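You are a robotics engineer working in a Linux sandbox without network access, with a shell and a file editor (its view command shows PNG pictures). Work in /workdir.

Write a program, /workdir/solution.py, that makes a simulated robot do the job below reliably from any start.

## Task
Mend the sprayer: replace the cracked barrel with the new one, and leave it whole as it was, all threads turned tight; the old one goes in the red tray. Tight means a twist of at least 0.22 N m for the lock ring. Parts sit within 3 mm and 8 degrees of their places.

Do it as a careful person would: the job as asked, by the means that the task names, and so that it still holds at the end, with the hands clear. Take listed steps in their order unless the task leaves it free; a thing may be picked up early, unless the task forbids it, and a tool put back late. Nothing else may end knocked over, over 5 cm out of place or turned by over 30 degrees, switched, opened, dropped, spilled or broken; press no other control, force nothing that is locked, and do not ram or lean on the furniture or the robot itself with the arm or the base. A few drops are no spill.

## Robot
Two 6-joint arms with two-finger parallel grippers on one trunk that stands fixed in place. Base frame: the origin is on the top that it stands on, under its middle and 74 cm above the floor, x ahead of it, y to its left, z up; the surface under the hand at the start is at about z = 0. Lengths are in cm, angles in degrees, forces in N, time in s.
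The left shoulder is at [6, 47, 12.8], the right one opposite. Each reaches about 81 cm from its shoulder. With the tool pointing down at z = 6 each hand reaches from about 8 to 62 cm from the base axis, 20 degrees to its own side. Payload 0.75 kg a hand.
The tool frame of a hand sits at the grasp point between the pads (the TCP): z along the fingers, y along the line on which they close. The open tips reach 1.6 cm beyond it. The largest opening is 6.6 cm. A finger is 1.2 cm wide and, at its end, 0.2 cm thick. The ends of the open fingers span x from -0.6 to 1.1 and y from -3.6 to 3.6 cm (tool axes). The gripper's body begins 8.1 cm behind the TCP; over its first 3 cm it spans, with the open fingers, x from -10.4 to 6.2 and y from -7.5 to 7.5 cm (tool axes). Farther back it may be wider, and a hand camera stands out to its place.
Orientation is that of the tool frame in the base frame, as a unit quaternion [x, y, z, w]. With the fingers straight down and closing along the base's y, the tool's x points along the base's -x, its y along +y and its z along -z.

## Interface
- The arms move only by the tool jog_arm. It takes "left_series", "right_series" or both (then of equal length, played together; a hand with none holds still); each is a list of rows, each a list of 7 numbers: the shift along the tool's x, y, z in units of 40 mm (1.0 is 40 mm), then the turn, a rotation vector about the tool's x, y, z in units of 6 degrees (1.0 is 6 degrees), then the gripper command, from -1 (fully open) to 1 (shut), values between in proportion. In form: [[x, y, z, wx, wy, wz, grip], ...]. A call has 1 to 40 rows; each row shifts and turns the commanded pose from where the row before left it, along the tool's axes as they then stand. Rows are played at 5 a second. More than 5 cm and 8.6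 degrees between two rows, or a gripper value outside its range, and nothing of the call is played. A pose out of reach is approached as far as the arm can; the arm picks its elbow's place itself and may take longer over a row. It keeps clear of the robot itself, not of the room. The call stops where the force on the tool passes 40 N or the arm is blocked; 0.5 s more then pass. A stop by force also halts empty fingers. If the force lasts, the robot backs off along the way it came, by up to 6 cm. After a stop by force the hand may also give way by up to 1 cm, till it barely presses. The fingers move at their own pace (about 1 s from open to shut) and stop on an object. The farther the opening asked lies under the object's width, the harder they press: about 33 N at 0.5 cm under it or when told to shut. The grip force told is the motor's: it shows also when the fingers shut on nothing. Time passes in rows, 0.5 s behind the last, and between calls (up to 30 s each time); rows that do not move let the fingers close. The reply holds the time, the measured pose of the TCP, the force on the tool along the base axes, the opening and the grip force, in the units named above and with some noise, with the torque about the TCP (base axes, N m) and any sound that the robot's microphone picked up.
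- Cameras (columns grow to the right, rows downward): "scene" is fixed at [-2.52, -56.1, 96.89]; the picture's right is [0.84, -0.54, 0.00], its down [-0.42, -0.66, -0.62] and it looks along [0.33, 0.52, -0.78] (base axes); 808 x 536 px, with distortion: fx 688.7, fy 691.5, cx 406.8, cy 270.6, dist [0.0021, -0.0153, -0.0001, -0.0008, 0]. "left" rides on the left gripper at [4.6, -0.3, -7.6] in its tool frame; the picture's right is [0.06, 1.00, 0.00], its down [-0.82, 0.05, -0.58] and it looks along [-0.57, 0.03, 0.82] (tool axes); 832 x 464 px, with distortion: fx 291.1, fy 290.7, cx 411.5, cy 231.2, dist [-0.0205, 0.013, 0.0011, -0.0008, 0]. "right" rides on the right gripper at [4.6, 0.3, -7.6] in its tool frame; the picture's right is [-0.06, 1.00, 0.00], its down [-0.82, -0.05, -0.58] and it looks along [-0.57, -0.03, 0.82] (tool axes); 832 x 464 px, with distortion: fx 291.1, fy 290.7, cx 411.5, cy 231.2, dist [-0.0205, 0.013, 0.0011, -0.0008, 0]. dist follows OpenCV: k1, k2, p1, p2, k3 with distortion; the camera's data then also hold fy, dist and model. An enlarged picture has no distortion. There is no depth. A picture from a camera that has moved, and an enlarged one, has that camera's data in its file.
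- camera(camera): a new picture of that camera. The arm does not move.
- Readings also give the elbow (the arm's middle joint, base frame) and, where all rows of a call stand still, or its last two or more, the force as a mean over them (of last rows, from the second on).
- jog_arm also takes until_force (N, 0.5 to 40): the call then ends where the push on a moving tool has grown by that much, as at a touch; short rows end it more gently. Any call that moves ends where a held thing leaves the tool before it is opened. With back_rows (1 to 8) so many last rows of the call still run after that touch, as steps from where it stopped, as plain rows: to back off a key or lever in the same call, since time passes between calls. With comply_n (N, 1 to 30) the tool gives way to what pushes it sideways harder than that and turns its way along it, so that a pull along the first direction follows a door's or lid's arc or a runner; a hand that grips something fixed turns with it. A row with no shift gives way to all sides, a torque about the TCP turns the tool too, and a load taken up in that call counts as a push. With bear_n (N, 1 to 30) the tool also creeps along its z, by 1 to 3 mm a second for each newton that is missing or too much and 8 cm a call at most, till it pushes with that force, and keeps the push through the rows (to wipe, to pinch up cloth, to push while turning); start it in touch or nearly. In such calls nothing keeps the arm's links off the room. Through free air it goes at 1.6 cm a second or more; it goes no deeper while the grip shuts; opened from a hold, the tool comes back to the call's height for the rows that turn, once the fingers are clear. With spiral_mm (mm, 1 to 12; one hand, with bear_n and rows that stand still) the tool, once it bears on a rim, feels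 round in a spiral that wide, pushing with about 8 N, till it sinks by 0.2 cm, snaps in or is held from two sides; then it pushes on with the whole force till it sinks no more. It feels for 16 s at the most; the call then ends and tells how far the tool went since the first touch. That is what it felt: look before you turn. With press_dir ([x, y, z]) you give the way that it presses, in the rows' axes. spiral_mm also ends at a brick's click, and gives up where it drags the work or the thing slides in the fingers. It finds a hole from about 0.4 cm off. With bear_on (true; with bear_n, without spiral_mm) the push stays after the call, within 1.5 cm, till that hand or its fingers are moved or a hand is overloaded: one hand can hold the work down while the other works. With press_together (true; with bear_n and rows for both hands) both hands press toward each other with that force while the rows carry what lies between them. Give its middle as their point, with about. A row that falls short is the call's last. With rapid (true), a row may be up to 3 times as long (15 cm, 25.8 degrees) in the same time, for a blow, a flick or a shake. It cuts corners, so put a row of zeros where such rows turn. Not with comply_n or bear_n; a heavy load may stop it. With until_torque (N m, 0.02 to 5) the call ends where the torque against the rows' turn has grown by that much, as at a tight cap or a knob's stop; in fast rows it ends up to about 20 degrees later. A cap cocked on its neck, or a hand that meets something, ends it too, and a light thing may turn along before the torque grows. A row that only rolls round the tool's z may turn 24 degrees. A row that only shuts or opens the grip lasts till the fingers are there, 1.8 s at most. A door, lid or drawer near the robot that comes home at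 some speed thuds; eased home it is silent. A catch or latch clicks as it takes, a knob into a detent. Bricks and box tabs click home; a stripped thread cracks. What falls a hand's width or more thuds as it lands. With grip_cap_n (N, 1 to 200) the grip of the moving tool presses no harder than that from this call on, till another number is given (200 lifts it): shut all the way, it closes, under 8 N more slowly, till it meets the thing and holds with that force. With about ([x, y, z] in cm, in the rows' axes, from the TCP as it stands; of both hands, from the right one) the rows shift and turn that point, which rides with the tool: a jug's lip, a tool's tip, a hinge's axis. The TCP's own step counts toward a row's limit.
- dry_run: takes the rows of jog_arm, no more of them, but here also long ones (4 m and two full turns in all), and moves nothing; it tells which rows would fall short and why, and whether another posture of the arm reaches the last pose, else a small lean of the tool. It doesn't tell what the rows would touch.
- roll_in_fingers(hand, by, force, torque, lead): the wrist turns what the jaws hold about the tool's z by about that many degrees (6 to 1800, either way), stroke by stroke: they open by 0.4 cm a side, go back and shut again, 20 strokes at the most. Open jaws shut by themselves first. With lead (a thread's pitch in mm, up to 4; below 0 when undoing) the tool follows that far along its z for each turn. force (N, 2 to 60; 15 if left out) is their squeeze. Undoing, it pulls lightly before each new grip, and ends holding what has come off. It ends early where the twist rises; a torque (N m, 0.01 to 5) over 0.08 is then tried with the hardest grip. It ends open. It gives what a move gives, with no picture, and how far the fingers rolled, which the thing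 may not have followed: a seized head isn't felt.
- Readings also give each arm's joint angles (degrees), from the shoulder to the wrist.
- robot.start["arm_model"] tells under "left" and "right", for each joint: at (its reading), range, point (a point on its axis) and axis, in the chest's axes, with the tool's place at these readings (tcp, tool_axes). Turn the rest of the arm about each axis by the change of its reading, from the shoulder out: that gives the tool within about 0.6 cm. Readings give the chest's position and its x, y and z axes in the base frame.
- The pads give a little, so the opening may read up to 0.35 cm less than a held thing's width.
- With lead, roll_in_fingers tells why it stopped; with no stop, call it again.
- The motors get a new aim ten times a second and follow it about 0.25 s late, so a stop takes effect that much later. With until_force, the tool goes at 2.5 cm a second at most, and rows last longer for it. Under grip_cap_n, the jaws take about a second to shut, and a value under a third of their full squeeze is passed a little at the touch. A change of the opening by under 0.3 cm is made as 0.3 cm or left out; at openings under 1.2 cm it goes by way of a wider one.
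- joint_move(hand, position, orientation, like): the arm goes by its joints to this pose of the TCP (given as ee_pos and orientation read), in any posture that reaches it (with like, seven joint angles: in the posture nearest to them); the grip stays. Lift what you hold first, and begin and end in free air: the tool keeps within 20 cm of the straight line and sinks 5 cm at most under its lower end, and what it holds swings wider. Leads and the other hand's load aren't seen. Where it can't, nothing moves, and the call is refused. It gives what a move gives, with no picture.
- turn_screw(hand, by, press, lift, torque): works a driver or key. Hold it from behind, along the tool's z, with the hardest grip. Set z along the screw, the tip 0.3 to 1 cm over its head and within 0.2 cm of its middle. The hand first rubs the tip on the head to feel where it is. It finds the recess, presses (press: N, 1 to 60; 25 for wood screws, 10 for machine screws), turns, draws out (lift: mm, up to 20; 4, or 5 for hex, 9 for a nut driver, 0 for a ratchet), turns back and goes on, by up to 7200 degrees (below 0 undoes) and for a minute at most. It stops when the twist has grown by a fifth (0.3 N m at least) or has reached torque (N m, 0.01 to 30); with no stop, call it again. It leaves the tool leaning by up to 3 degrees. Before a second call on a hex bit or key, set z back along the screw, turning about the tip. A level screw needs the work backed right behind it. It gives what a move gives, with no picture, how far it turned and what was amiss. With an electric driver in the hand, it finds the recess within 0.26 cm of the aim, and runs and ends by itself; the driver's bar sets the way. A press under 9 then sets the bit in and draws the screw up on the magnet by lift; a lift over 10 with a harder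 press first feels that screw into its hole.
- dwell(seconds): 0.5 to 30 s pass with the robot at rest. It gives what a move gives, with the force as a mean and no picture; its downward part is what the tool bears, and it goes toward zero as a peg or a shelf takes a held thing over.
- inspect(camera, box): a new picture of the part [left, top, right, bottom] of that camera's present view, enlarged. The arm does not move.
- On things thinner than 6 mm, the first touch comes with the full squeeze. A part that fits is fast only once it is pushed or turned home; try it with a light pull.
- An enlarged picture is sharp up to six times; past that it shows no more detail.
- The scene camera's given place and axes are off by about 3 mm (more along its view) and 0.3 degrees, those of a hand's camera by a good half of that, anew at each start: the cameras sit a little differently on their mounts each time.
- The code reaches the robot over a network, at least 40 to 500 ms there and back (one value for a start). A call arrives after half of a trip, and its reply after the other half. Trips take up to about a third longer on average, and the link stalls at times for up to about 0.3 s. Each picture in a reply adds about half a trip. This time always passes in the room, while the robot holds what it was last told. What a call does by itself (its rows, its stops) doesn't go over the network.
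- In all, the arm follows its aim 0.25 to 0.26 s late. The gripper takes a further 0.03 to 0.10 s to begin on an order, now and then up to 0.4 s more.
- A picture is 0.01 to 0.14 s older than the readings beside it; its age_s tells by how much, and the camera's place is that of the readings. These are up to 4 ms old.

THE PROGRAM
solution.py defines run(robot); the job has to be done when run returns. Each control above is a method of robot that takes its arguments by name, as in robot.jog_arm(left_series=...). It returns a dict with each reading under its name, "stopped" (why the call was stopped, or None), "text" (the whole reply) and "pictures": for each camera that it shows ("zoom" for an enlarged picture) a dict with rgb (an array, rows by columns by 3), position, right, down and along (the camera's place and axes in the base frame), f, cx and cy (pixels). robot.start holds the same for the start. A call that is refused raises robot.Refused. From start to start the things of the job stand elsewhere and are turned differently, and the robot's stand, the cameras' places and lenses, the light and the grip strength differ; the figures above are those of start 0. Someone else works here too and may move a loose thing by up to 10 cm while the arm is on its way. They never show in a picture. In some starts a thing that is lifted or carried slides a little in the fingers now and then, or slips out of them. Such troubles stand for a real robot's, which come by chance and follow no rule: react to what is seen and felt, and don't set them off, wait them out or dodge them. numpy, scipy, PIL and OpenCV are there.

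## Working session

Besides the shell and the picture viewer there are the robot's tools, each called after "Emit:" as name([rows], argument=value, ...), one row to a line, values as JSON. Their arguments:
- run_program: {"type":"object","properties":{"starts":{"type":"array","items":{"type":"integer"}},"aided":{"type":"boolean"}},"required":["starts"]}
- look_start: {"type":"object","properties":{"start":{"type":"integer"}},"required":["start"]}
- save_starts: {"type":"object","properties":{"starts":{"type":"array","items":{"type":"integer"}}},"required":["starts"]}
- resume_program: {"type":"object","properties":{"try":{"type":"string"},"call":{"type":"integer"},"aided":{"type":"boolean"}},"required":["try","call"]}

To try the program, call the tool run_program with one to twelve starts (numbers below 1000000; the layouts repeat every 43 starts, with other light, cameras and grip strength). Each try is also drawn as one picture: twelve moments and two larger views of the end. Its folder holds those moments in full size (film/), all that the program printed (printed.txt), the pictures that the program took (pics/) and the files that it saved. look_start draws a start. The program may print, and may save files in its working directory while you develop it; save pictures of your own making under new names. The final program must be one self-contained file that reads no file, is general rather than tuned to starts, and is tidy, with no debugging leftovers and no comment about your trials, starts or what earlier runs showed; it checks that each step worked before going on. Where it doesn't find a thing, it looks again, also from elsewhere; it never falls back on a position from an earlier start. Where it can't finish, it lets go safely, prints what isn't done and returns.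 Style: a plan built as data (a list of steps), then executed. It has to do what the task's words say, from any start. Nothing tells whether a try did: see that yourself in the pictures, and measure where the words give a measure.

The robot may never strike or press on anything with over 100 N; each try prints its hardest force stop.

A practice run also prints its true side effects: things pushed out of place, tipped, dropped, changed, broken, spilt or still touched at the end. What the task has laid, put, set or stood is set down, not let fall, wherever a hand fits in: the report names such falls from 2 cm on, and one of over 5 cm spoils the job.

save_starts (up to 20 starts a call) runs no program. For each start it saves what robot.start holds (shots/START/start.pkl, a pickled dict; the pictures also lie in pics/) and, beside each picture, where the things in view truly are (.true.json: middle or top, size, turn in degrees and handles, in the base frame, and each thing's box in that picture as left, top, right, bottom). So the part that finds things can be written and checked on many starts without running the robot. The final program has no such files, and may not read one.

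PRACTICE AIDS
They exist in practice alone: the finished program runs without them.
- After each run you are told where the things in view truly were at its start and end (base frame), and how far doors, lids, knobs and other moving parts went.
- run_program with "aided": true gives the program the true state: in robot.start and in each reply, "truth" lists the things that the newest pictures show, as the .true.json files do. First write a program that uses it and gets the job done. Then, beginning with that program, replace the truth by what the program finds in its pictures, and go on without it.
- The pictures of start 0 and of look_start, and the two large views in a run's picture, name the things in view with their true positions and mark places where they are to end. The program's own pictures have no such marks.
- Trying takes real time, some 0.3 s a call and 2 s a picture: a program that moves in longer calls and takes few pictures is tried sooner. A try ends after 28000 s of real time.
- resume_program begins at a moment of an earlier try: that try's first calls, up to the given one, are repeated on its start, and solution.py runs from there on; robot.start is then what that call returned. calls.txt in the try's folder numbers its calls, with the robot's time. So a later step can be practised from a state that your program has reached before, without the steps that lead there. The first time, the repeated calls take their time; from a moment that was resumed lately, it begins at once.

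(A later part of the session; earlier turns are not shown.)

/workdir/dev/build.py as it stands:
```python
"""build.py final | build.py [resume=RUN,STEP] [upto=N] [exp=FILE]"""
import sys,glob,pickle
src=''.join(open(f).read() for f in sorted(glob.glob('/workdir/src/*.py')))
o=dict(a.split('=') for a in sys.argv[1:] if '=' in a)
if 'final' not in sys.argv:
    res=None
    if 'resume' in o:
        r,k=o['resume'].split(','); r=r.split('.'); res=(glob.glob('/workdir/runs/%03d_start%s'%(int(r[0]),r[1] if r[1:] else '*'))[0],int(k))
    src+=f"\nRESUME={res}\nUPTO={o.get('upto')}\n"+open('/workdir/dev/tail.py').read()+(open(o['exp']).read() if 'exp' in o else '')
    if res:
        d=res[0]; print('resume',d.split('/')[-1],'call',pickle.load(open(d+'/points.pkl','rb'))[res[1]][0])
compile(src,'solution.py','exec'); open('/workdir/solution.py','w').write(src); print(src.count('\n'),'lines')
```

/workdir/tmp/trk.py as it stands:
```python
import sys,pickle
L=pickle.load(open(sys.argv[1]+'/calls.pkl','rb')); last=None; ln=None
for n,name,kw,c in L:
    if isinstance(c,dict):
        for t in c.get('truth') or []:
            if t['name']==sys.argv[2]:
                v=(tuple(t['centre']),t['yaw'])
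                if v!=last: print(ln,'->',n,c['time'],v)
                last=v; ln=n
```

```bash
cd /workdir/dev; python3 slides.py 57; cd ..; python3 tmp/trk.py runs/057_start322 'hand sprayer' 2>/dev/null | head -24;  python3 tmp/trk.py runs/057_start322 'red tray' 2>/dev/null; awk '/=== STEP 3 /,/=== STEP 4 /' runs/057_start322/trace.txt | cut -c1-200;  awk '/=== STEP 13 /,/=== STEP 14 /' runs/057_start322/trace.txt | cut -c1-200
```

```text
057_start322 reach 28->49 Fz [2.5 4.1 3.2 4.9 6.7] tilt [0 0 0 0 0] dz at opening -0.33
057_start322 reach 67->48 Fz [ 1.   1.4 -1.6 -2.2 -1.5 -3.5] tilt [0 1 0 1 0 1] dz at opening 0.25
 31   64.8  === STEP 3 slide the sprayer there and steady it real 45 s
 31   64.8  hold_sprayer
 32   64.8   work place <[34. 23.  0.] y-88 t0.0> back 44.0 44.0
 32   64.8   take_handle aside 15 pitch 15 r -0.2
 33   73.8    travel R <[ 24.78 -31.75  11.13] y-73 t105.0> off [0.1  0.05 0.72] 2.2 q [  -8.    6.  143.   63.   91. -153.]
 34   73.8    locate sprayer m0.82 q0.82 s0.79 [ 23.34 -16.76   8.01] y-89.4 t1.2 TRUE [22.5, -16.4, 7.9] y-88 t0
 34   73.8    errors R [ 0.28  0.13 -0.17 -2.74 -0.26  0.95]
 36   78.2    settle R 1 calls off [-0.09 -0.02 -0.13] 0.3
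 37   80.0    shut R [200] None [ 23.26 -25.64   9.25] w1.52 F[1.3 0.6 2.5] tw0.05 q6 -155.2
 37   80.0   slide <[34. 23.  0.] y-88 t0.0>
 42   89.9    open R [5.00] None [ 38.04 -11.04   9.05] w5.00 F[-6.  -2.8  3.4] tw0.01 q6 -134.1
 42   89.9    settle R 0 calls off [ 0.08 -0.11 -0.2 ] 0.1
 43   91.8    shut R [200] None [ 38.03 -10.96   8.99] w1.41 F[-5.  -2.9  3.5] tw0.00 q6 -134.2
 49  104.8   travel L <[24.88 30.86 27.  ] y139 t180.0> off [-0.07  0.09  0.04] 0.4 q [-41. -21. 103.   0.  98.  -0.]
 49  104.8   stand_afresh
 50  106.2    open R [5.00] None [34.16 14.17  9.34] w5.00 F[-6.5 -6.5  1.7] tw-0.00 q6 -110.0
 51  106.2    locate sprayer m0.90 q0.92 s0.99 [31.15 22.84  7.91] y-74.5 t1.1 TRUE [31.0, 23.0, 7.9] y-75 t0
 51  106.2    errors L [ 0.17 -0.2  -0.28 -2.8  -0.57 -2.72]
 52  109.4    shut R [200] None [34.12 14.19  9.2 ] w1.33 F[-3.2 -5.8  2.7] tw0.03 q6 -110.0
 52  109.4  PRINT done: slide the sprayer there and steady it
 52  109.4  === STEP 4 take off the dosing cup real 125 s
318  631.0  === STEP 13 slide the sprayer back and see that it is whole real 1202 s
318  631.0  install dosing cup
318  631.0   look_for dosing cup
318  631.0  put_sprayer_back
318  631.0   find red tray [L]
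319  634.6    travel L <[17.65 19.26 21.  ] y113 t180.0> off [ 0.32 -0.26  0.06] 1.0 q [-67. -10. 105.   1.  85.  -1.]
320  634.6    locate red tray m0.97 q0.97 s0.91 [22.32  8.22  0.69] y99.0 t4.8 TRUE [22.3, 9.0, 1.2] y-82 t0
321  638.4   travel L <[29. 47. 33.] y180 t180.0> off [ 0.01  0.35 -0.56] 1.3 q [  2. -21.  93.  -1. 109.   2.]
322  638.4   shift_sprayer <[ 23.24 -16.58   0.  ] y-89 t0.0>
322  638.4    let_go_of_sprayer
323  640.8     open R [5.00] None [34.27 14.18  9.08] w5.03 F[ 5.9  6.9 -1.6] tw0.10 q6 -109.9
324  643.4    take_handle aside 0 pitch 50 r 2.8
325  645.8     travel R <[34.32  9.37 14.66] y-77 t139.8> off [ 0.06 -0.44 -0.47] 0.5 q [ 54.  40.  55.  34.  61. -59.]
326  645.8     locate sprayer m0.81 q0.81 s0.96 [32.37 22.47  8.52] y-78.0 t0.3 TRUE [31.4, 22.9, 7.9] y-77 t0
326  645.8     errors R [ 0.26  0.47 -0.23 -2.95 -0.15  0.74]
327  645.8     locate sprayer m0.82 q0.82 s0.96 [32.37 22.37  8.05] y-77.8 t0.1 TRUE [31.4, 22.9, 7.9] y-77 t0
327  645.8     errors R [ 0.26  0.54 -0.23 -2.94 -0.16  0.7 ]
330  652.4     settle R 2 calls off [-0.    0.06 -0.03] 0.3
331  654.4     shut R [200] None [34.18 13.63  9.42] w1.63 F[-3.9 -8.2  1. ] tw0.05 q6 -54.5
331  654.4    slide <[ 23.24 -16.58   0.  ] y-89 t0.0>
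337  666.3     open R [5.00] None [ 37.61 -10.7    9.5 ] w5.03 F[ 9.7  7.  -3.9] tw0.05 q6 -89.0
337  666.3     settle R 0 calls off [ 0.08 -0.08  0.08] 0.2
338  668.1     shut R [200] None [ 37.58 -10.72   9.52] w1.63 F[9.5 6.9 0.4] tw0.05 q6 -89.0
342  676.8    let_go_of_sprayer
343  678.2     open R [5.00] None [ 23.14 -25.65   9.55] w5.03 F[ 2.6  3.  -1.8] tw-0.07 q6 -101.1
344  680.8   let_go_of_sprayer
344  680.8   find sprayer [R]
345  683.7    travel R <[ 17.45 -26.91  27.  ] y-120 t180.0> off [-0.11 -0.12  0.05] 0.6 q [ 61. -24. 106.  -0.  98.   0.]
346  683.7    locate sprayer m0.96 q0.96 s1.00 [ 23.   -16.05   7.66] y-89.0 t0.8 TRUE [22.7, -15.8, 7.9] y-89 t0
346  683.7    errors R [ 0.3   0.55 -0.44 -3.24 -0.12  0.93]
346  683.7  find sprayer [R]
347  685.7   travel R <[ 17.44 -26.44  27.  ] y-119 t180.0> off [ 0.07 -0.06  0.09] 0.7 q [ 61. -23. 105.  -0.  98.   0.]
348  685.7   locate sprayer m0.95 q0.95 s1.00 [ 23.25 -16.09   7.87] y-89.2 t0.5 TRUE [22.7, -15.8, 7.9] y-89 t0
348  685.7   errors R [ 0.31  0.54 -0.46 -3.37 -0.03  0.97]
348  685.7  spot dosing cup 16.5 q0.98 h16.60 t1; q0.98 h16.64 t1; q0.98 h16.68 t1; q0.27 h19.31 t3; q0.30 h19.86 t3; TRUE [22.7, -15.7, 18.5] y-91 t0
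348  685.7  PRINT done: slide the sprayer back and see that it is whole
348  685.7  === STEP 14 see that the cracked barrel is still in the tray real 1272 s
```

```bash
cd /workdir/dev
python3 build.py
```

```text
2234 lines
```

Emit:
run_program(starts=[346,355,408,364,361,348,370,374,371,351,357,367], aided=true)

```text
start 346: the program ran to its end; ended at 645 s after 342 calls; force stops 0; side effects: none; picture: runs/058_start346/film.png
truly, at the start (base frame, cm): hand sprayer middle [43.6, -7.6, 7.9], turned -82.0 degrees; barrel middle [30.2, -14.0, 5.8], turned -79.0 degrees; dosing cup middle [43.5, -7.5, 18.5], turned -82.0 degrees; lock ring middle [43.5, -7.5, 15.9], turned -82.0 degrees; scrap top [23.0, 8.6, 0.4], turned 1.0 degrees; trap funnel middle [27.9, -35.0, 2.2], turned -90.0 degrees; red tray middle [23.0, 8.6, 1.2], turned 1.0 degrees; trap roof middle [43.4, -35.0, 0.9], turned -90.0 degrees
truly, at the end (base frame, cm): hand sprayer middle [43.1, -7.5, 7.9], turned -83.0 degrees; dosing cup middle [43.0, -7.3, 18.5], turned -82.0 degrees; lock ring middle [43.0, -7.4, 15.9], turned 3.0 degrees; cracked barrel middle [22.8, 8.5, 5.7], turned -104.0 degrees; scrap top [23.0, 8.6, 0.4], turned 1.0 degrees; trap bucket middle [34.4, -50.0, 4.3], turned -90.0 degrees; trap funnel middle [27.9, -35.0, 2.2], turned -90.0 degrees; lure basket middle [28.9, -67.5, 2.2], turned -90.0 degrees; trap roof middle [43.4, -35.0, 0.9], turned -90.0 degrees; leaflet middle [61.5, -50.0, 13.3], turned -90.0 degrees
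put on the lock ring: the lock ring isn't where it was

start 355: the program ran to its end; ended at 705 s after 361 calls; force stops 0; side effects: none; picture: runs/058_start355/film.png
truly, at the start (base frame, cm): hand sprayer middle [20.2, -18.5, 7.9], turned -77.0 degrees; barrel middle [26.1, -34.0, 5.3], turned 24.0 degrees; dosing cup middle [20.2, -18.3, 18.5], turned -77.0 degrees; lock ring middle [20.2, -18.3, 15.9], turned -77.0 degrees; scrap top [32.6, 5.6, 0.4], turned -84.0 degrees; trap funnel middle [22.9, -45.0, 2.2], turned -90.0 degrees; leaflet middle [57.5, 46.0, 69.3], turned -90.0 degrees; trap roof middle [38.4, -45.0, 0.9], turned -90.0 degrees; trap bucket middle [29.4, -60.0, 4.3], turned -90.0 degrees; leaflet middle [52.9, -10.5, 13.3], turned -88.0 degrees
truly, at the end (base frame, cm): hand sprayer middle [20.6, -17.9, 7.9], turned -78.0 degrees; dosing cup middle [20.6, -17.9, 18.5], turned -80.0 degrees; lock ring middle [20.6, -17.8, 15.9], turned -82.0 degrees; cracked barrel middle [32.8, 5.5, 5.7], turned -38.0 degrees; scrap top [32.6, 5.6, 0.4], turned -84.0 degrees; trap funnel middle [22.9, -45.0, 2.2], turned -90.0 degrees; trap bucket middle [29.4, -60.0, 4.3], turned -90.0 degrees; trap roof middle [38.4, -45.0, 0.9], turned -90.0 degrees; leaflet middle [56.5, -60.0, 13.3], turned -90.0 degrees; leaflet middle [57.5, 46.0, 69.3], turned -90.0 degrees; lure basket middle [23.9, -77.5, 2.2], turned -90.0 degrees

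start 408: the program ran to its end; ended at 640 s after 350 calls; force stops 0; side effects: none; picture: runs/058_start408/film.png
truly, at the start (base frame, cm): hand sprayer middle [22.5, -16.4, 7.9], turned -88.0 degrees; barrel middle [37.9, -8.3, 5.3], turned 67.0 degrees; dosing cup middle [22.5, -16.3, 18.5], turned -88.0 degrees; lock ring middle [22.5, -16.3, 15.9], turned -88.0 degrees; scrap top [24.4, 7.7, 0.4], turned -88.0 degrees; trap funnel middle [27.9, -45.0, 2.2], turned -90.0 degrees; trap roof middle [43.4, -45.0, 0.9], turned -90.0 degrees; trap bucket middle [34.4, -60.0, 4.3], turned -90.0 degrees; leaflet middle [62.5, 46.0, 69.3], turned -90.0 degrees
truly, at the end (base frame, cm): hand sprayer middle [23.3, -16.4, 7.9], turned -86.0 degrees; dosing cup middle [23.3, -16.3, 18.5], turned -92.0 degrees; lock ring middle [23.3, -16.3, 15.9], turned -59.0 degrees; cracked barrel middle [24.5, 7.8, 5.7], turned -71.0 degrees; scrap top [24.4, 7.7, 0.4], turned -88.0 degrees; trap funnel middle [27.9, -45.0, 2.2], turned -90.0 degrees; trap bucket middle [34.4, -60.0, 4.3], turned -90.0 degrees; trap roof middle [43.4, -45.0, 0.9], turned -90.0 degrees; leaflet middle [61.5, -60.0, 13.3], turned -90.0 degrees; lure basket middle [28.9, -77.5, 2.2], turned -90.0 degrees

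start 364: the program ran to its end; ended at 587 s after 317 calls; force stops 0; side effects: none; picture: runs/058_start364/film.png
truly, at the start (base frame, cm): hand sprayer middle [24.1, -11.8, 7.9], turned -132.0 degrees; barrel middle [30.4, -36.5, 1.7], turned 4.0 degrees; dosing cup middle [24.2, -11.7, 18.5], turned -132.0 degrees; lock ring middle [24.2, -11.7, 15.9], turned -132.0 degrees; scrap top [30.2, 13.8, 0.4], turned -118.0 degrees; trap funnel middle [22.8, -45.1, 2.2], turned -91.0 degrees; trap bucket middle [29.4, -60.0, 4.3], turned -90.0 degrees; trap roof middle [38.4, -45.0, 0.9], turned -90.0 degrees; leaflet middle [56.5, -60.0, 13.3], turned -90.0 degrees; leaflet middle [57.5, 46.0, 69.3], turned -90.0 degrees; lure basket middle [23.9, -77.5, 2.2], turned -90.0 degrees
truly, at the end (base frame, cm): hand sprayer middle [23.4, -12.0, 7.9], turned -132.0 degrees; dosing cup middle [23.5, -11.9, 18.5], turned -129.0 degrees; lock ring middle [23.5, -11.9, 15.9], turned -131.0 degrees; cracked barrel middle [30.1, 13.7, 5.7], turned -44.0 degrees; scrap top [30.2, 13.8, 0.4], turned -118.0 degrees; trap funnel middle [22.8, -45.1, 2.2], turned -91.0 degrees; trap bucket middle [29.4, -60.0, 4.3], turned -90.0 degrees; trap roof middle [38.4, -45.0, 0.9], turned -90.0 degrees; leaflet middle [56.5, -60.0, 13.3], turned -90.0 degrees; leaflet middle [57.5, 46.0, 69.3], turned -90.0 degrees; lure basket middle [23.9, -77.5, 2.2], turned -90.0 degrees

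start 361: the program ran to its end; ended at 645 s after 328 calls; force stops 0; side effects: none; picture: runs/058_start361/film.png
truly, at the start (base frame, cm): hand sprayer middle [24.2, -0.4, 7.9], turned -119.0 degrees; barrel middle [28.2, -27.3, 2.0], turned -180.0 degrees; dosing cup middle [24.3, -0.3, 18.5], turned -119.0 degrees; lock ring middle [24.3, -0.3, 15.9], turned -119.0 degrees; scrap top [13.6, 22.7, 0.4], turned -58.0 degrees; trap bucket middle [24.4, -50.0, 4.3], turned -90.0 degrees; leaflet middle [51.5, -50.0, 13.3], turned -90.0 degrees; trap roof middle [33.4, -35.0, 0.9], turned -90.0 degrees; trap funnel middle [17.9, -35.0, 2.2], turned -90.0 degrees; leaflet middle [50.7, 7.3, 13.3], turned -91.0 degrees; red tray middle [13.6, 22.7, 1.2], turned -58.0 degrees
truly, at the end (base frame, cm): hand sprayer middle [23.1, -0.1, 7.9], turned -118.0 degrees; dosing cup middle [23.2, 0.0, 18.5], turned -117.0 degrees; lock ring middle [23.1, 0.0, 15.9], turned -111.0 degrees; cracked barrel middle [13.6, 22.8, 5.7], turned -103.0 degrees; scrap top [13.6, 22.7, 0.4], turned -58.0 degrees; trap bucket middle [24.4, -50.0, 4.3], turned -90.0 degrees; leaflet middle [51.5, -50.0, 13.3], turned -90.0 degrees; trap funnel middle [17.9, -35.0, 2.2], turned -90.0 degrees; trap roof middle [33.4, -35.0, 0.9], turned -90.0 degrees; leaflet middle [52.5, 56.0, 69.3], turned -90.0 degrees; red tray middle [13.6, 22.7, 1.2], turned -58.0 degrees

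start 348: the program ran to its end; ended at 640 s after 322 calls; force stops 0; side effects: none; picture: runs/058_start348/film.png
truly, at the start (base frame, cm): hand sprayer middle [23.2, -13.6, 7.9], turned -69.0 degrees; barrel middle [37.1, -16.9, 5.3], turned -42.0 degrees; dosing cup middle [23.1, -13.5, 18.5], turned -69.0 degrees; lock ring middle [23.1, -13.5, 15.9], turned -69.0 degrees; scrap top [31.7, 7.3, 0.4], turned -112.0 degrees; trap funnel middle [27.9, -50.0, 2.2], turned -90.0 degrees; leaflet middle [59.3, -11.5, 13.3], turned -90.0 degrees; trap roof middle [43.4, -50.0, 0.9], turned -90.0 degrees
truly, at the end (base frame, cm): hand sprayer middle [23.4, -13.3, 7.9], turned -71.0 degrees; dosing cup middle [23.4, -13.2, 18.5], turned -69.0 degrees; lock ring middle [23.4, -13.2, 15.9], turned -62.0 degrees; cracked barrel middle [31.8, 7.4, 5.7], turned -37.0 degrees; scrap top [31.7, 7.3, 0.4], turned -112.0 degrees; trap funnel middle [27.9, -50.0, 2.2], turned -90.0 degrees; trap bucket middle [34.4, -65.0, 4.3], turned -90.0 degrees; trap roof middle [43.4, -50.0, 0.9], turned -90.0 degrees; leaflet middle [61.5, -65.0, 13.3], turned -90.0 degrees

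start 370: the program ran to its end; ended at 749 s after 356 calls; force stops 0; side effects: none; picture: runs/058_start370/film.png
truly, at the start (base frame, cm): hand sprayer middle [19.9, -9.8, 7.9], turned -100.0 degrees; barrel middle [32.1, -36.8, 1.8], turned -14.0 degrees; dosing cup middle [19.9, -9.6, 18.5], turned -100.0 degrees; lock ring middle [19.9, -9.6, 15.9], turned -100.0 degrees; scrap top [26.3, 11.6, 0.4], turned -80.0 degrees; trap funnel middle [22.9, -45.0, 2.2], turned -90.0 degrees; trap bucket middle [29.4, -60.0, 4.3], turned -90.0 degrees; trap roof middle [38.4, -45.0, 0.9], turned -90.0 degrees; leaflet middle [56.5, -60.0, 13.3], turned -90.0 degrees; lure basket middle [23.9, -77.5, 2.2], turned -90.0 degrees
truly, at the end (base frame, cm): hand sprayer middle [19.4, -9.6, 7.9], turned -99.0 degrees; dosing cup middle [19.4, -9.4, 18.5], turned -99.0 degrees; lock ring middle [19.4, -9.4, 15.9], turned -82.0 degrees; cracked barrel middle [26.0, 11.5, 5.7], turned -63.0 degrees; scrap top [26.3, 11.6, 0.4], turned -80.0 degrees; trap funnel middle [22.9, -45.0, 2.2], turned -90.0 degrees; trap bucket middle [29.4, -60.0, 4.3], turned -90.0 degrees; trap roof middle [38.4, -45.0, 0.9], turned -90.0 degrees; leaflet middle [56.5, -60.0, 13.3], turned -90.0 degrees; lure basket middle [23.9, -77.5, 2.2], turned -90.0 degrees

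start 374: the program ran to its end; ended at 591 s after 327 calls; force stops 0; side effects: none; picture: runs/058_start374/film.png
truly, at the start (base frame, cm): hand sprayer middle [21.2, -6.0, 7.9], turned -92.0 degrees; barrel middle [8.9, -13.9, 5.3], turned 25.0 degrees; dosing cup middle [21.2, -5.9, 18.5], turned -92.0 degrees; lock ring middle [21.2, -5.9, 15.9], turned -92.0 degrees; scrap top [18.8, 14.0, 0.4], turned -88.0 degrees; trap bucket middle [24.4, -50.0, 4.3], turned -90.0 degrees; leaflet middle [51.5, -50.0, 13.3], turned -90.0 degrees; trap roof middle [33.4, -35.0, 0.9], turned -90.0 degrees; trap funnel middle [17.9, -35.0, 2.2], turned -90.0 degrees
truly, at the end (base frame, cm): hand sprayer middle [22.2, -6.1, 7.9], turned -93.0 degrees; dosing cup middle [22.3, -6.0, 18.5], turned -93.0 degrees; lock ring middle [22.3, -6.0, 15.9], turned -80.0 degrees; cracked barrel middle [18.8, 15.6, 5.7], turned -132.0 degrees; scrap top [18.9, 14.3, 0.4], turned -89.0 degrees; trap bucket middle [24.4, -50.0, 4.3], turned -90.0 degrees; leaflet middle [51.5, -50.0, 13.3], turned -90.0 degrees; trap funnel middle [17.9, -35.0, 2.2], turned -90.0 degrees; trap roof middle [33.4, -35.0, 0.9], turned -90.0 degrees; lure basket middle [18.9, -67.5, 2.2], turned -90.0 degrees

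start 371: the program ran to its end; ended at 605 s after 338 calls; force stops 0; side effects: none; picture: runs/058_start371/film.png
truly, at the start (base frame, cm): hand sprayer middle [31.5, 7.5, 7.9], turned -20.0 degrees; barrel middle [19.6, -13.3, 5.3], turned 145.0 degrees; dosing cup middle [31.4, 7.6, 18.5], turned -20.0 degrees; lock ring middle [31.4, 7.6, 15.9], turned -20.0 degrees; scrap top [32.6, 28.1, 0.4], turned -112.0 degrees; trap bucket middle [34.4, -40.0, 4.3], turned -90.0 degrees; red tray middle [32.6, 28.1, 1.2], turned -112.0 degrees; lure basket middle [28.9, -57.5, 2.2], turned -90.0 degrees; trap funnel middle [27.9, -25.0, 2.2], turned -90.0 degrees; leaflet middle [60.1, 22.7, 13.3], turned -86.0 degrees; leaflet middle [61.5, -40.0, 13.3], turned -90.0 degrees; trap roof middle [43.4, -25.0, 0.9], turned -90.0 degrees
truly, at the end (base frame, cm): hand sprayer middle [31.8, 6.8, 7.9], turned -22.0 degrees; dosing cup middle [31.7, 6.9, 18.5], turned -23.0 degrees; lock ring middle [31.7, 6.8, 15.9], turned -6.0 degrees; cracked barrel middle [31.5, 28.6, 5.7], turned 22.0 degrees; scrap top [32.6, 28.1, 0.4], turned -112.0 degrees; trap bucket middle [34.4, -40.0, 4.3], turned -90.0 degrees; lure basket middle [28.9, -57.5, 2.2], turned -90.0 degrees; red tray middle [32.6, 28.1, 1.2], turned -112.0 degrees; trap funnel middle [27.9, -25.0, 2.2], turned -90.0 degrees; leaflet middle [61.5, -40.0, 13.3], turned -90.0 degrees; trap roof middle [43.4, -25.0, 0.9], turned -90.0 degrees
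put on the lock ring: the lock ring isn't where it was

start 351: the program ran to its end; ended at 574 s after 327 calls; force stops 0; side effects: none; picture: runs/058_start351/film.png
truly, at the start (base frame, cm): hand sprayer middle [22.7, 3.0, 7.9], turned -89.0 degrees; barrel middle [33.2, 7.6, 5.3], turned 112.0 degrees; dosing cup middle [22.7, 3.1, 18.5], turned -89.0 degrees; lock ring middle [22.7, 3.1, 15.9], turned -89.0 degrees; scrap top [33.4, 33.0, 0.4], turned -55.0 degrees; trap bucket middle [29.4, -40.0, 4.3], turned -90.0 degrees; lure basket middle [23.9, -57.5, 2.2], turned -90.0 degrees; red tray middle [33.4, 33.0, 1.2], turned -55.0 degrees; leaflet middle [55.6, 21.2, 13.3], turned -92.0 degrees; leaflet middle [56.5, -40.0, 13.3], turned -90.0 degrees; trap funnel middle [22.9, -25.0, 2.2], turned -90.0 degrees; trap roof middle [38.4, -25.0, 0.9], turned -90.0 degrees
truly, at the end (base frame, cm): hand sprayer middle [22.7, 2.6, 7.9], turned -89.0 degrees; dosing cup middle [22.7, 2.7, 18.5], turned -88.0 degrees; lock ring middle [22.7, 2.7, 15.9], turned -76.0 degrees; cracked barrel middle [33.4, 33.2, 5.7], turned -39.0 degrees; scrap top [33.4, 33.0, 0.4], turned -55.0 degrees; trap bucket middle [29.4, -40.0, 4.3], turned -90.0 degrees; lure basket middle [23.9, -57.5, 2.2], turned -90.0 degrees; red tray middle [33.4, 33.0, 1.2], turned -55.0 degrees; leaflet middle [56.5, -40.0, 13.3], turned -90.0 degrees; trap funnel middle [22.9, -25.0, 2.2], turned -90.0 degrees; trap roof middle [38.4, -25.0, 0.9], turned -90.0 degrees; leaflet middle [55.6, 21.2, 13.3], turned -92.0 degrees

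start 357: the program ran to its end; ended at 586 s after 320 calls; force stops 0; side effects: none; picture: runs/058_start357/film.png
truly, at the start (base frame, cm): hand sprayer middle [28.3, 10.2, 7.9], turned -99.0 degrees; barrel middle [28.9, -13.5, 5.3], turned -73.0 degrees; dosing cup middle [28.3, 10.3, 18.5], turned -99.0 degrees; lock ring middle [28.3, 10.3, 15.9], turned -99.0 degrees; scrap top [27.5, 31.4, 0.4], turned -123.0 degrees; trap bucket middle [34.4, -40.0, 4.3], turned -90.0 degrees; lure basket middle [28.9, -57.5, 2.2], turned -90.0 degrees; red tray middle [27.5, 31.4, 1.2], turned -123.0 degrees; trap funnel middle [27.9, -25.0, 2.2], turned -90.0 degrees; leaflet middle [61.5, -40.0, 13.3], turned -90.0 degrees; trap roof middle [43.4, -25.0, 0.9], turned -90.0 degrees; leaflet middle [59.4, 4.6, 13.3], turned -89.0 degrees
truly, at the end (base frame, cm): hand sprayer middle [28.7, 9.2, 7.9], turned -99.0 degrees; dosing cup middle [28.8, 9.4, 18.5], turned -100.0 degrees; lock ring middle [28.8, 9.4, 15.9], turned -82.0 degrees; cracked barrel middle [26.8, 32.2, 5.7], turned -80.0 degrees; scrap top [27.5, 31.4, 0.4], turned -123.0 degrees; trap bucket middle [34.4, -40.0, 4.3], turned -90.0 degrees; lure basket middle [28.9, -57.5, 2.2], turned -90.0 degrees; red tray middle [27.5, 31.4, 1.2], turned -123.0 degrees; trap funnel middle [27.9, -25.0, 2.2], turned -90.0 degrees; leaflet middle [61.5, -40.0, 13.3], turned -90.0 degrees; trap roof middle [43.4, -25.0, 0.9], turned -90.0 degrees

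start 367: the program ran to its end; ended at 561 s after 323 calls; force stops 0; side effects: none; picture: runs/058_start367/film.png
truly, at the start (base frame, cm): hand sprayer middle [25.8, 6.4, 7.9], turned -113.0 degrees; barrel middle [43.3, -13.6, 5.3], turned 128.0 degrees; dosing cup middle [25.9, 6.5, 18.5], turned -113.0 degrees; lock ring middle [25.9, 6.5, 15.9], turned -113.0 degrees; scrap top [16.8, 28.8, 0.4], turned -96.0 degrees; trap bucket middle [24.4, -45.0, 4.3], turned -90.0 degrees; leaflet middle [50.2, 14.7, 13.3], turned -95.0 degrees; leaflet middle [51.5, -45.0, 13.3], turned -90.0 degrees; red tray middle [16.8, 28.8, 1.2], turned -96.0 degrees; trap roof middle [33.4, -30.0, 0.9], turned -90.0 degrees; trap funnel middle [17.9, -30.0, 2.2], turned -90.0 degrees
truly, at the end (base frame, cm): hand sprayer middle [25.6, 7.1, 7.9], turned -112.0 degrees; dosing cup middle [25.7, 7.3, 18.5], turned -112.0 degrees; lock ring middle [25.7, 7.2, 15.9], turned -113.0 degrees; cracked barrel middle [16.9, 28.6, 5.7], turned -110.0 degrees; scrap top [16.8, 28.8, 0.4], turned -96.0 degrees; trap bucket middle [24.4, -45.0, 4.3], turned -90.0 degrees; leaflet middle [51.5, -45.0, 13.3], turned -90.0 degrees; lure basket middle [18.9, -62.5, 2.2], turned -90.0 degrees; trap funnel middle [17.9, -30.0, 2.2], turned -90.0 degrees; trap roof middle [33.4, -30.0, 0.9], turned -90.0 degrees; red tray middle [16.8, 28.8, 1.2], turned -96.0 degrees
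```

```bash
cd /workdir; for d in runs/058_start*; do echo -n "$d: "; grep -B1 "stroke True" $d/trace.txt | sed 's/.*\(tw[-0-9.]*\).*/\1/; s/.*wound \([0-9]*\).*/wound \1/' | tr '\n' ' '; grep "spot new barrel\|spot plunger" $d/trace.txt | sed 's/.*TRUE//' | tr '\n' ' '; echo; done; cd dev; python3 slides.py 58 | awk '{print}' | cut -c1-170; rm -rf ../tmp/src_058; cp -r ../src ../tmp/src_058; python3 build.py final; awk 'length>120' ../solution.py | wc -l; python3 -m pyflakes ../solution.py 2>&1 | head
```

```text
runs/058_start346: tw0.42 wound 731  [35.5, 17.9, 12.6] y76 t0  [36.6, 18.1, 15.4] y-79 t0 
runs/058_start348: tw0.44 wound 727  [14.5, 7.1, 12.6] y-37 t0  [14.7, 7.2, 15.4] y-72 t0 
runs/058_start351: tw0.43 wound 724  [17.6, 8.9, 12.6] y31 t0  [17.6, 8.9, 15.4] y-84 t0 
runs/058_start355: tw0.43 wound 727  [12.9, 10.8, 12.6] y103 t0  [13.2, 10.7, 15.4] y-79 t0 
runs/058_start357: tw0.42 wound 732  [26.3, 13.3, 12.8] y56 t2  [27.1, 13.5, 15.4] y-101 t0 
runs/058_start361: tw0.49 wound 726  [26.7, 10.6, 12.6] y146 t0  [26.4, 10.5, 15.4] y-123 t0 
runs/058_start364: tw0.46 wound 725  [18.0, 5.7, 12.6] y36 t0  [17.9, 5.5, 15.4] y-137 t0 
runs/058_start367: tw0.43 wound 728  [26.0, 10.5, 12.6] y-120 t0  [26.9, 10.1, 15.4] y-121 t0 
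runs/058_start370: tw0.56 wound 727  [11.0, 8.8, 12.6] y-72 t0  [10.9, 8.7, 15.4] y-99 t0 
runs/058_start371: tw0.39 wound 727  [27.2, 13.1, 12.6] y-107 t0  [27.4, 13.3, 15.4] y-18 t0 
runs/058_start374: tw0.42 wound 727  [14.8, 3.8, 12.6] y30 t0  [15.0, 3.8, 15.4] y-95 t0 
runs/058_start408: tw0.46 wound 731  [8.9, 11.7, 12.6] y66 t0  [9.6, 11.5, 15.4] y-90 t0 
058_start346 reach 49->65 Fz [2.  4.8 4.  3.7 3.6 2.2 2.6] tilt [0 0 0 0 0 0 0] dz at opening 0.02
058_start346 reach 62->49 Fz [-4.4 -5.6 -6.  -6.3 -5.6 -0.3] tilt [1 0 1 0 1 0] dz at opening -0.11
058_start348 reach 32->47 Fz [ 2.8 -7.2  2.6  3.4  4.7  5.1] tilt [0 0 0 0 0 0] dz at opening -0.13
058_start348 reach 44->33 Fz [-7.2 -8.7 -9.3 -9.4  1.9] tilt [0 0 0 1 1] dz at opening 0.06
058_start355 reach 26->47 Fz [ 1.2 -8.2  3.5  3.   2.9  2.7  2.8] tilt [0 0 0 0 0 0 0] dz at opening -0.03
058_start355 reach 47->33 Fz [-7.1 -8.3 -8.9 -0.9 -2.5] tilt [0 0 0 0 0] dz at opening 0.05
058_start361 reach 42->53 Fz [3.2 5.7 4.4 5. ] tilt [0 0 0 0] dz at opening -0.16
058_start361 reach 49->42 Fz [-5.4 -6.5 -9.8] tilt [0 0 0] dz at opening 0.21
058_start364 reach 31->47 Fz [1.4 2.7 5.1 3.  5.4 5. ] tilt [0 0 0 0 0 0] dz at opening -0.07
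058_start364 reach 43->31 Fz [-7.  -8.2 -9.6 -0.4] tilt [0 0 1 1] dz at opening 0.17
058_start370 reach 30->47 Fz [5.4 2.9 3.2 3.7 2.1 3.6] tilt [0 0 0 0 1 0] dz at opening 0.02
058_start370 reach 42->31 Fz [-7.7 -7.6 -9.4  0.5] tilt [1 0 0 0] dz at opening 0.01
058_start374 reach 36->42 Fz [2.9 3.  1.8 1.9] tilt [0 0 0 0] dz at opening 0.02
058_start374 reach 40->36 Fz [-4.5  0.7  0.1] tilt [0 1 2] dz at opening -0.03
058_start408 reach 28->46 Fz [ 0.1 -0.1  0.4  9.8 10.7 10.4  9.9] tilt [0 0 0 0 1 0 1] dz at opening -0.79
058_start408 reach 46->31 Fz [-6.5 -7.1 -9.1 -9.4 -6. ] tilt [0 0 1 1 1] dz at opening 0.02
2103 lines
0
python3.13: No module named pyflakes
```

```bash
cd /workdir; cat src/a_geom.py src/b_shapes.py src/d_vision.py | cut -c1-125
```

```text
"""Replace the cracked barrel of a hand sprayer's pump.

Things are found by drawing their outlines onto the cameras' pictures. The right hand slides the sprayer
to where the left can work on it from above, and steadies it by the handle. The left hand takes the pump
apart, stands the old barrel in the red tray and puts the pump together with the new one. PLAN, at the
end, lists the steps.
"""

import itertools

import cv2
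import numpy as np
from scipy import ndimage
from scipy.sparse.csgraph import dijkstra
from scipy.spatial.distance import cdist
from scipy.spatial.transform import Rotation

UP = np.array([0.0, 0.0, 1.0])


# ---------------------------------------------------------------- geometry (cm, degrees)

def vec(*values):
    return np.array(values, float)


def unit(v):
    return v / (np.linalg.norm(v, axis=-1, keepdims=True) + 1e-12)


def length(v):
    return float(np.linalg.norm(v))


def turn(rotation_vector):
    return cv2.Rodrigues(np.radians(np.asarray(rotation_vector, float)))[0]


def turn_of(matrix):
    return Rotation.from_matrix(matrix).as_rotvec(degrees=True)


def spin(angle):
    return turn([0, 0, angle])


def bearing(v):
    return float(np.degrees(np.arctan2(v[1], v[0])))


def angle_between(a, b):
    return float(np.degrees(np.arctan2(length(np.cross(a, b)), np.dot(a, b))))


def swing(a, b):
    """The shortest rotation that takes direction a to direction b."""
    return turn(unit(np.cross(a, b)) * angle_between(a, b))


class Pose:
    """A place and a set of axes. `a @ b` chains poses, `a(points)` maps points."""

    def __init__(self, p=(0, 0, 0), R=None):
        self.p = np.array(p, float)
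        self.R = np.eye(3) if R is None else R

    def __call__(self, points):
        return np.asarray(points, float) @ self.R.T + self.p

    def __matmul__(self, other):
        return Pose(self(other.p), self.R @ other.R)

    def inverse(self):
        return Pose(-self.p @ self.R, self.R.T)

    def shifted(self, step):
        return Pose(self.p + step, self.R)

    def raised(self, height):
        return self.shifted(height * UP)

    def turned(self, angle):
        return Pose(self.p, self.R @ spin(angle))

    def backed(self, distance):
        return self.shifted(-distance * self.axis)

    def toward(self, other, share):
        return Pose(self.p + share * (other.p - self.p),
                    turn(share * turn_of(other.R @ self.R.T)) @ self.R)

    def gap(self, other):
        return length(other.p - self.p), length(turn_of(other.R @ self.R.T))

    def is_near(self, other, distance, angle):
        return bool(np.less(self.gap(other), (distance, angle)).all())

    @property
    def axis(self):
        return self.R[:, 2]

    @property
    def yaw(self):
        return bearing(self.R[:, 0])

    @property
    def tilt(self):
        return angle_between(self.axis, UP)


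def standing(x, y, yaw=0.0, z=0.0):
    return Pose((x, y, z), spin(yaw))


def pointing(heading, pitch=90.0, roll=0.0):
    """Tool axes with the fingers toward `heading`, `pitch` below level, the camera underneath."""
    return spin(heading) @ turn([0, pitch + 90, 0]) @ spin(roll)


# ---------------------------------------------------------------- the shapes of things

class Cone:
    """A solid of revolution from a to b, with a radius at each end."""

    def __init__(self, a, b, ra, rb, paint):
        a, b = vec(*a), vec(*b)
        self.frame = Pose(a, swing(UP, b - a) if length((b - a)[:2]) > 0 else np.eye(3))
        self.height, self.ra, self.rb, self.paint = length(b - a), ra, rb, paint
        self.slope = (rb - ra) / self.height

    def raised(self, height):
        a, b = self.frame.raised(height)([(0, 0, 0), (0, 0, self.height)])
        return Cone(a, b, self.ra, self.rb, self.paint)

    def outline(self, eye, step):
        """Points on the two rims and on the sides as seen from `eye`, and the directions there."""
        points, along = [], []
        for z, radius in ((0.0, self.ra), (self.height, self.rb)):
            a = np.linspace(0, 2 * np.pi, max(8, int(2 * np.pi * radius / step)), endpoint=False)
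            points.append(np.c_[radius * np.cos(a), radius * np.sin(a), z + 0 * a])
            along.append(np.c_[-np.sin(a), np.cos(a), 0 * a])
        e = (eye - self.frame.p) @ self.frame.R
        ratio = (self.ra + self.slope * e[2]) / (length(e[:2]) + 1e-9)
        if abs(ratio) < 1:
            count = max(1, int(self.height / step))
            z = (np.arange(count) + 0.5) * self.height / count
            for a in np.arctan2(e[1], e[0]) + np.arccos(ratio) * vec(-1, 1):
                out = vec(np.cos(a), np.sin(a), 0)
                points.append(np.outer(self.ra + self.slope * z, out) + np.outer(z, UP))
                along.append(np.tile(unit(self.slope * out + UP), (count, 1)))
        return self.frame(np.vstack(points)), np.vstack(along) @ self.frame.R.T

    def depth(self, eye, rays):
        """How far each ray runs from `eye` till it meets the solid."""
        e, d = (eye - self.frame.p) @ self.frame.R, rays @ self.frame.R
        r, dr = self.ra - 0.005 + self.slope * e[2], self.slope * d[:, 2]
        a = d[:, 0] ** 2 + d[:, 1] ** 2 - dr ** 2
        b = d[:, :2] @ e[:2] - r * dr
        with np.errstate(invalid="ignore", divide="ignore"):
            side = (-b - np.sqrt(b * b - a * (e[:2] @ e[:2] - r * r))) / a
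            z = e[2] + side * d[:, 2]
            best = np.where((side > 0) & (z >= 0) & (z <= self.height), side, np.inf)
            for z, radius in ((0.0, self.ra), (self.height, self.rb)):
                t = (z - e[2]) / d[:, 2]
                inside = np.hypot(e[0] + t * d[:, 0], e[1] + t * d[:, 1]) < radius - 0.005
                best = np.where(inside & (t > 0) & (t < best), t, best)
        return best

    def distance(self, points):
        q = (points - self.frame.p) @ self.frame.R
        z = np.clip(q[:, 2], 0, self.height)
        out = np.maximum(np.hypot(q[:, 0], q[:, 1]) - self.ra - self.slope * z, 0)
        return np.hypot(out, q[:, 2] - z)


class Block:
    """A box between two corners."""

    def __init__(self, low, high, paint):
        self.low, self.high, self.paint = vec(*low), vec(*high), paint

    def outline(self, eye, step):
        points, along = [], []
        for k, direction in enumerate(np.eye(3)):
            size = self.high[k] - self.low[k]
            run = np.arange(step / 2, max(size, step), step).clip(0, size)
            for corner in itertools.product(*zip(self.low, self.high)):
                if corner[k] == self.low[k]:
                    points.append(vec(*corner) + np.outer(run, direction))
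                    along.append(np.tile(direction, (len(run), 1)))
        return np.vstack(points), np.vstack(along)

    def depth(self, eye, rays):
        with np.errstate(invalid="ignore", divide="ignore"):
            a, b = (self.low + 0.005 - eye) / rays, (self.high - 0.005 - eye) / rays
        enter, leave = np.minimum(a, b).max(axis=1), np.maximum(a, b).min(axis=1)
        return np.where((enter > 0) & (enter < leave), enter, np.inf)

    def distance(self, points):
        return np.linalg.norm(points - points.clip(self.low, self.high), axis=1)


def lathe(paint, *profile):
    """Upright cones through (height, radius) pairs; two pairs at one height make a step."""
    return [Cone((0, 0, z0), (0, 0, z1), r0, r1, paint)
            for (z0, r0), (z1, r1) in zip(profile, profile[1:]) if z1 > z0]


def distance_to(shape, pose, points):
    local = (points - pose.p) @ pose.R
    return np.min([solid.distance(local) for solid in shape], axis=0)



# ---------------------------------------------------------------- seeing

class View:
    """A picture with its camera. Colours are kept as tones: brightness, redness and blueness
    on a log scale, so that steps between two paints depend little on the light."""

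    def __init__(self, picture, correction=Pose()):
        axes = np.array([picture["right"], picture["down"], picture["along"]], float).T
        self.pose = correction @ Pose(picture["position"], Rotation.from_matrix(axes).as_matrix())
        self.focus = vec(picture["f"], picture.get("fy", picture["f"]))
        self.centre = vec(picture["cx"], picture["cy"])
        self.lens = np.array(picture.get("dist", np.zeros(5)), float)
        self.rgb = np.asarray(picture["rgb"])
        self.size = vec(self.rgb.shape[1], self.rgb.shape[0])
        self.blocked_at = np.full(self.rgb.shape[:2], 1e3, np.float32)
        smooth = cv2.GaussianBlur(self.rgb.astype(np.float32), (0, 0), 0.9)
        r, g, b = cv2.split(np.log(smooth + 14))
        self.tones = cv2.merge([0.45 * np.log(smooth.mean(axis=2) + 14), r - g, b - g])

    def bend(self, flat):
        k1, k2, p1, p2, k3 = self.lens
        x, y = flat[..., 0], flat[..., 1]
        rr = np.minimum(x * x + y * y, 4.0)
        gain = 1 + rr * (k1 + rr * (k2 + rr * k3))
        return np.stack([x * gain + 2 * p1 * x * y + p2 * (rr + 2 * x * x),
                         y * gain + 2 * p2 * x * y + p1 * (rr + 2 * y * y)], axis=-1)

    def project(self, points):
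        q = (np.asarray(points, float) - self.pose.p) @ self.pose.R
        flat = (q[..., :2] / np.maximum(q[..., 2:], 0.05)).clip(-4, 4)
        return self.bend(flat) * self.focus + self.centre

    def rays(self, pixels):
        bent = (np.asarray(pixels, float) - self.centre) / self.focus
        flat = bent
        for _ in range(4 if self.lens.any() else 0):
            flat = flat + 0.9 * (bent - self.bend(flat))
        return unit(np.concatenate([flat, np.ones_like(flat[..., :1])], axis=-1) @ self.pose.R.T)

    def scale(self, point):
        """Pixels to the centimetre at that point."""
        return self.focus[0] / max((point - self.pose.p) @ self.pose.axis, 1.0)

    def shows(self, points):
        """Which points are in the picture and not behind the robot."""
        pixels = self.project(points)
        inside = ((pixels > 2) & (pixels < self.size - 3)).all(axis=-1)
        at = np.where(inside[..., None], pixels, 0).astype(int)
        return inside & (np.linalg.norm(points - self.pose.p, axis=-1) < self.blocked_at[at[..., 1], at[..., 0]])

    def sample(self, pixels):
        """Tones at a table of pixels (rows, columns, 2)."""
        return cv2.remap(self.tones, pixels.astype(np.float32), None, cv2.INTER_LINEAR,
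                         borderMode=cv2.BORDER_REPLICATE)

    def block_by_balls(self, balls):
        ranges = np.linalg.norm(balls[:, :3] - self.pose.p, axis=1)
        for k in np.argsort(-ranges):
            centre, radius = balls[k, :3], balls[k, 3]
            if (centre - self.pose.p) @ self.pose.axis > 2 * radius:
                cv2.circle(self.blocked_at, self.project(centre).astype(int).tolist(),
                           int(radius * self.scale(centre)) + 1, float(ranges[k] + radius), -1)

    def block_by_hull(self, points):
        hull = cv2.convexHull(self.project(points).astype(np.int32))
        cv2.fillConvexPoly(self.blocked_at, hull, 0.0)
        cv2.polylines(self.blocked_at, [hull], True, 0.0, int(0.025 * self.focus[0]))


def cast(placed, eye, rays):
    """Depth and paint of what each ray meets first, among (shape, pose) pairs."""
    nearest, paints = np.full(len(rays), np.inf), np.zeros(len(rays), int)
    for shape, pose in placed:
        start, directions = (eye - pose.p) @ pose.R, rays @ pose.R
        for solid in shape:
            depths = solid.depth(start, directions)
            paints[depths < nearest] = PAINT_NAMES.index(solid.paint)
            nearest = np.minimum(nearest, depths)
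    return nearest, paints


class Edges:
    """Where a shape at a pose would show a step of colour in a view, and what step.
    `others` are placed shapes that may hide it or lie behind it."""

    def __init__(self, view, shape, pose, others=(), step=0.25):
        eye, own = view.pose.p, [(shape, pose)]
        outlines = [solid.outline((eye - pose.p) @ pose.R, step) for solid in shape]
        points, along = (np.vstack(column) for column in zip(*outlines))
        world = pose(points)
        reach = np.linalg.norm(world - eye, axis=1)
        front = cast(own, eye, unit(world - eye))[0] > reach - 0.06
        points, along, world, reach = points[front], along[front], world[front], reach[front]
        pixels = view.project(world)
        normals = unit(view.project(world + 0.01 * along @ pose.R.T) - pixels)[:, ::-1] * (-1, 1)
        aside = max(1.5, 0.08 * view.scale(pose.p))
        rays = view.rays(np.vstack([pixels + aside * normals, pixels - aside * normals]))
        depths, paints = (a.reshape(2, -1) for a in cast(own, eye, rays))
        self.possible = max(1, int((paints[0] != paints[1]).sum()))
        other_depths, other_paints = (a.reshape(2, -1) for a in cast(others, eye, rays))
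        other_paints[other_paints == HOLLOW] = PAINT_NAMES.index("black")
        paints = np.where(np.isinf(depths), other_paints, paints)
        keep = (paints[0] != paints[1]) & (other_depths > reach - 0.5).all(axis=0) & view.shows(world)
        self.points, self.pixels, self.normals = points[keep], pixels[keep], normals[keep]
        change = PAINT_TONES[paints[0, keep]] - PAINT_TONES[paints[1, keep]]
        # Shade and gloss weaken steps of brightness.
        self.strength = np.linalg.norm(change * (0.5, 1, 1), axis=1).clip(0.1, 0.6)
        self.strength[(paints[:, keep] == HOLLOW).any(axis=0)] = 0.1
        self.either_way = self.strength < 0.15
        self.change = unit(change)

    def __len__(self):
        return len(self.points)

    @property
    def share(self):
        return min(1.0, len(self) / self.possible)

    def match(self, difference):
        """How well tone differences (edges, cases, 3) agree with the steps that are expected."""
        along = np.einsum("eck,ek->ec", difference, self.change)
        size = np.linalg.norm(difference, axis=2)
        return np.where(self.either_way[:, None], size, 2 * along - size) / self.strength[:, None]

    def best_shift(self, view, radius):
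        """The shift of the whole outline, within `radius` pixels, that fits the picture best."""
        gap = max(1.5, radius / 9)
        line = gap * np.arange(-int(radius / gap + 0.01), int(radius / gap + 0.01) + 1)
        shifts = np.stack(np.meshgrid(line, line), axis=-1).reshape(-1, 2)
        at, out = self.pixels[:, None] + shifts, (gap + 0.5) * self.normals[:, None]
        match = (2 * self.match(view.sample(at + out) - view.sample(at - out))).clip(0, 1)
        scores = np.average(match, axis=0, weights=self.strength)
        return shifts[scores.argmax()], float(scores.max())

    def offsets(self, view, radius, width):
        """For each point, how far along its normal the likeliest step lies, and how clear it is."""
        gap = width / 3
        count = int(radius / gap) + 1
        line = np.arange(-count - 3, count + 4) * gap
        tones = view.sample(self.pixels[:, None] + line[:, None] * self.normals[:, None])
        line = line[3:-3]
        broad = self.match(tones[:, 6:] - tones[:, :-6])
        sharp = self.match(tones[:, 4:-2] - tones[:, 2:-4])
        liking = np.sqrt(broad.clip(0, 1) * sharp.clip(0, None)) * np.exp(-0.5 * (line / radius) ** 2)
        best = liking[:, 1:-1].argmax(axis=1) + 1
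        rows = np.arange(len(self))
        before, peak, after = (sharp[rows, best + k] for k in (-1, 0, 1))
        nudge = (0.5 * (after - before) / np.maximum(2 * peak - before - after, 1e-6)).clip(-1, 1)
        return line[best] + gap * nudge, (2.5 * broad[rows, best]).clip(0, 1)


class Fit:
    """A pose found in a picture: `share` of the outline is in sight, `quality` of that is borne out.
    `support` also counts how long that outline is."""

    def __init__(self, pose, quality=0.0, share=0.0, count=0):
        self.pose, self.quality, self.share = pose, quality, share
        self.merit = quality * min(1.0, 0.4 + share)
        self.support = (quality - 0.3) * count

    def __bool__(self):
        return bool(self.merit > 0.5 and self.share > 0.3)


NO_FIT = Fit(Pose())


def fit_outline(view, shape, guess, pivot, freedom, radius, others=()):
    """Draw a shape's outline onto the picture's edges, from a guess that may be `radius` off.
    `freedom` is how far the guess is trusted: level shift, height, tilt and yaw about `pivot`."""
    level, height, tilt, yaw = freedom
    trust = np.diag(1 / vec(level, level, height, tilt, tilt, yaw) ** 2)

    def posed(x):
        R = turn(x[3:])
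        return Pose(pivot + x[:3] + R @ (guess.p - pivot), R @ guess.R)

    x = np.zeros(6)
    stages = [("shift", radius)] + [("shift", radius / 3)] * (radius > 2) + [("draw", r) for r in (3, 2, 1.4, 1)]
    for kind, reach in stages:
        edges = Edges(view, shape, posed(x), others)
        if len(edges) < 12:
            return Fit(posed(x))
        scale = view.scale(posed(x)(edges.points).mean(axis=0))
        tight = max(1.2, 0.07 * scale)
        if kind == "shift":
            shift = edges.best_shift(view, reach * scale)[0]
            offsets, clear = edges.normals @ shift, np.ones(len(edges))
            noise, softnesses = 0.15 * reach * scale, [1e3]
        else:
            offsets, clear = edges.offsets(view, 2 * reach * tight, max(1.5, 0.05 * scale))
            noise, softnesses = 0.5 * reach * tight, np.geomspace(2, 0.7, 5) * reach * tight
        goals = edges.pixels + offsets[:, None] * edges.normals

        def misses(x):
            return ((goals - view.project(posed(x)(edges.points))) * edges.normals).sum(axis=1)

        miss = misses(x)
        slope = np.array([(miss - misses(x + 0.01 * e)) / 0.01 for e in np.eye(6)]).T
        for round_, softness in enumerate(softnesses):
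            left = miss - slope @ change if round_ else miss
            weight = clear / (1 + (left / softness) ** 2) ** 2 * 30 / len(edges) / noise ** 2
            change = np.linalg.solve(slope.T @ (weight[:, None] * slope) + trust,
                                     slope.T @ (weight * miss) - trust @ x)
        x = x + change
    borne = clear * (np.abs(misses(x)) < 1.3 * tight)
    return Fit(posed(x), float(np.average(borne, weights=edges.strength + 0.2)), edges.share, len(edges))
```

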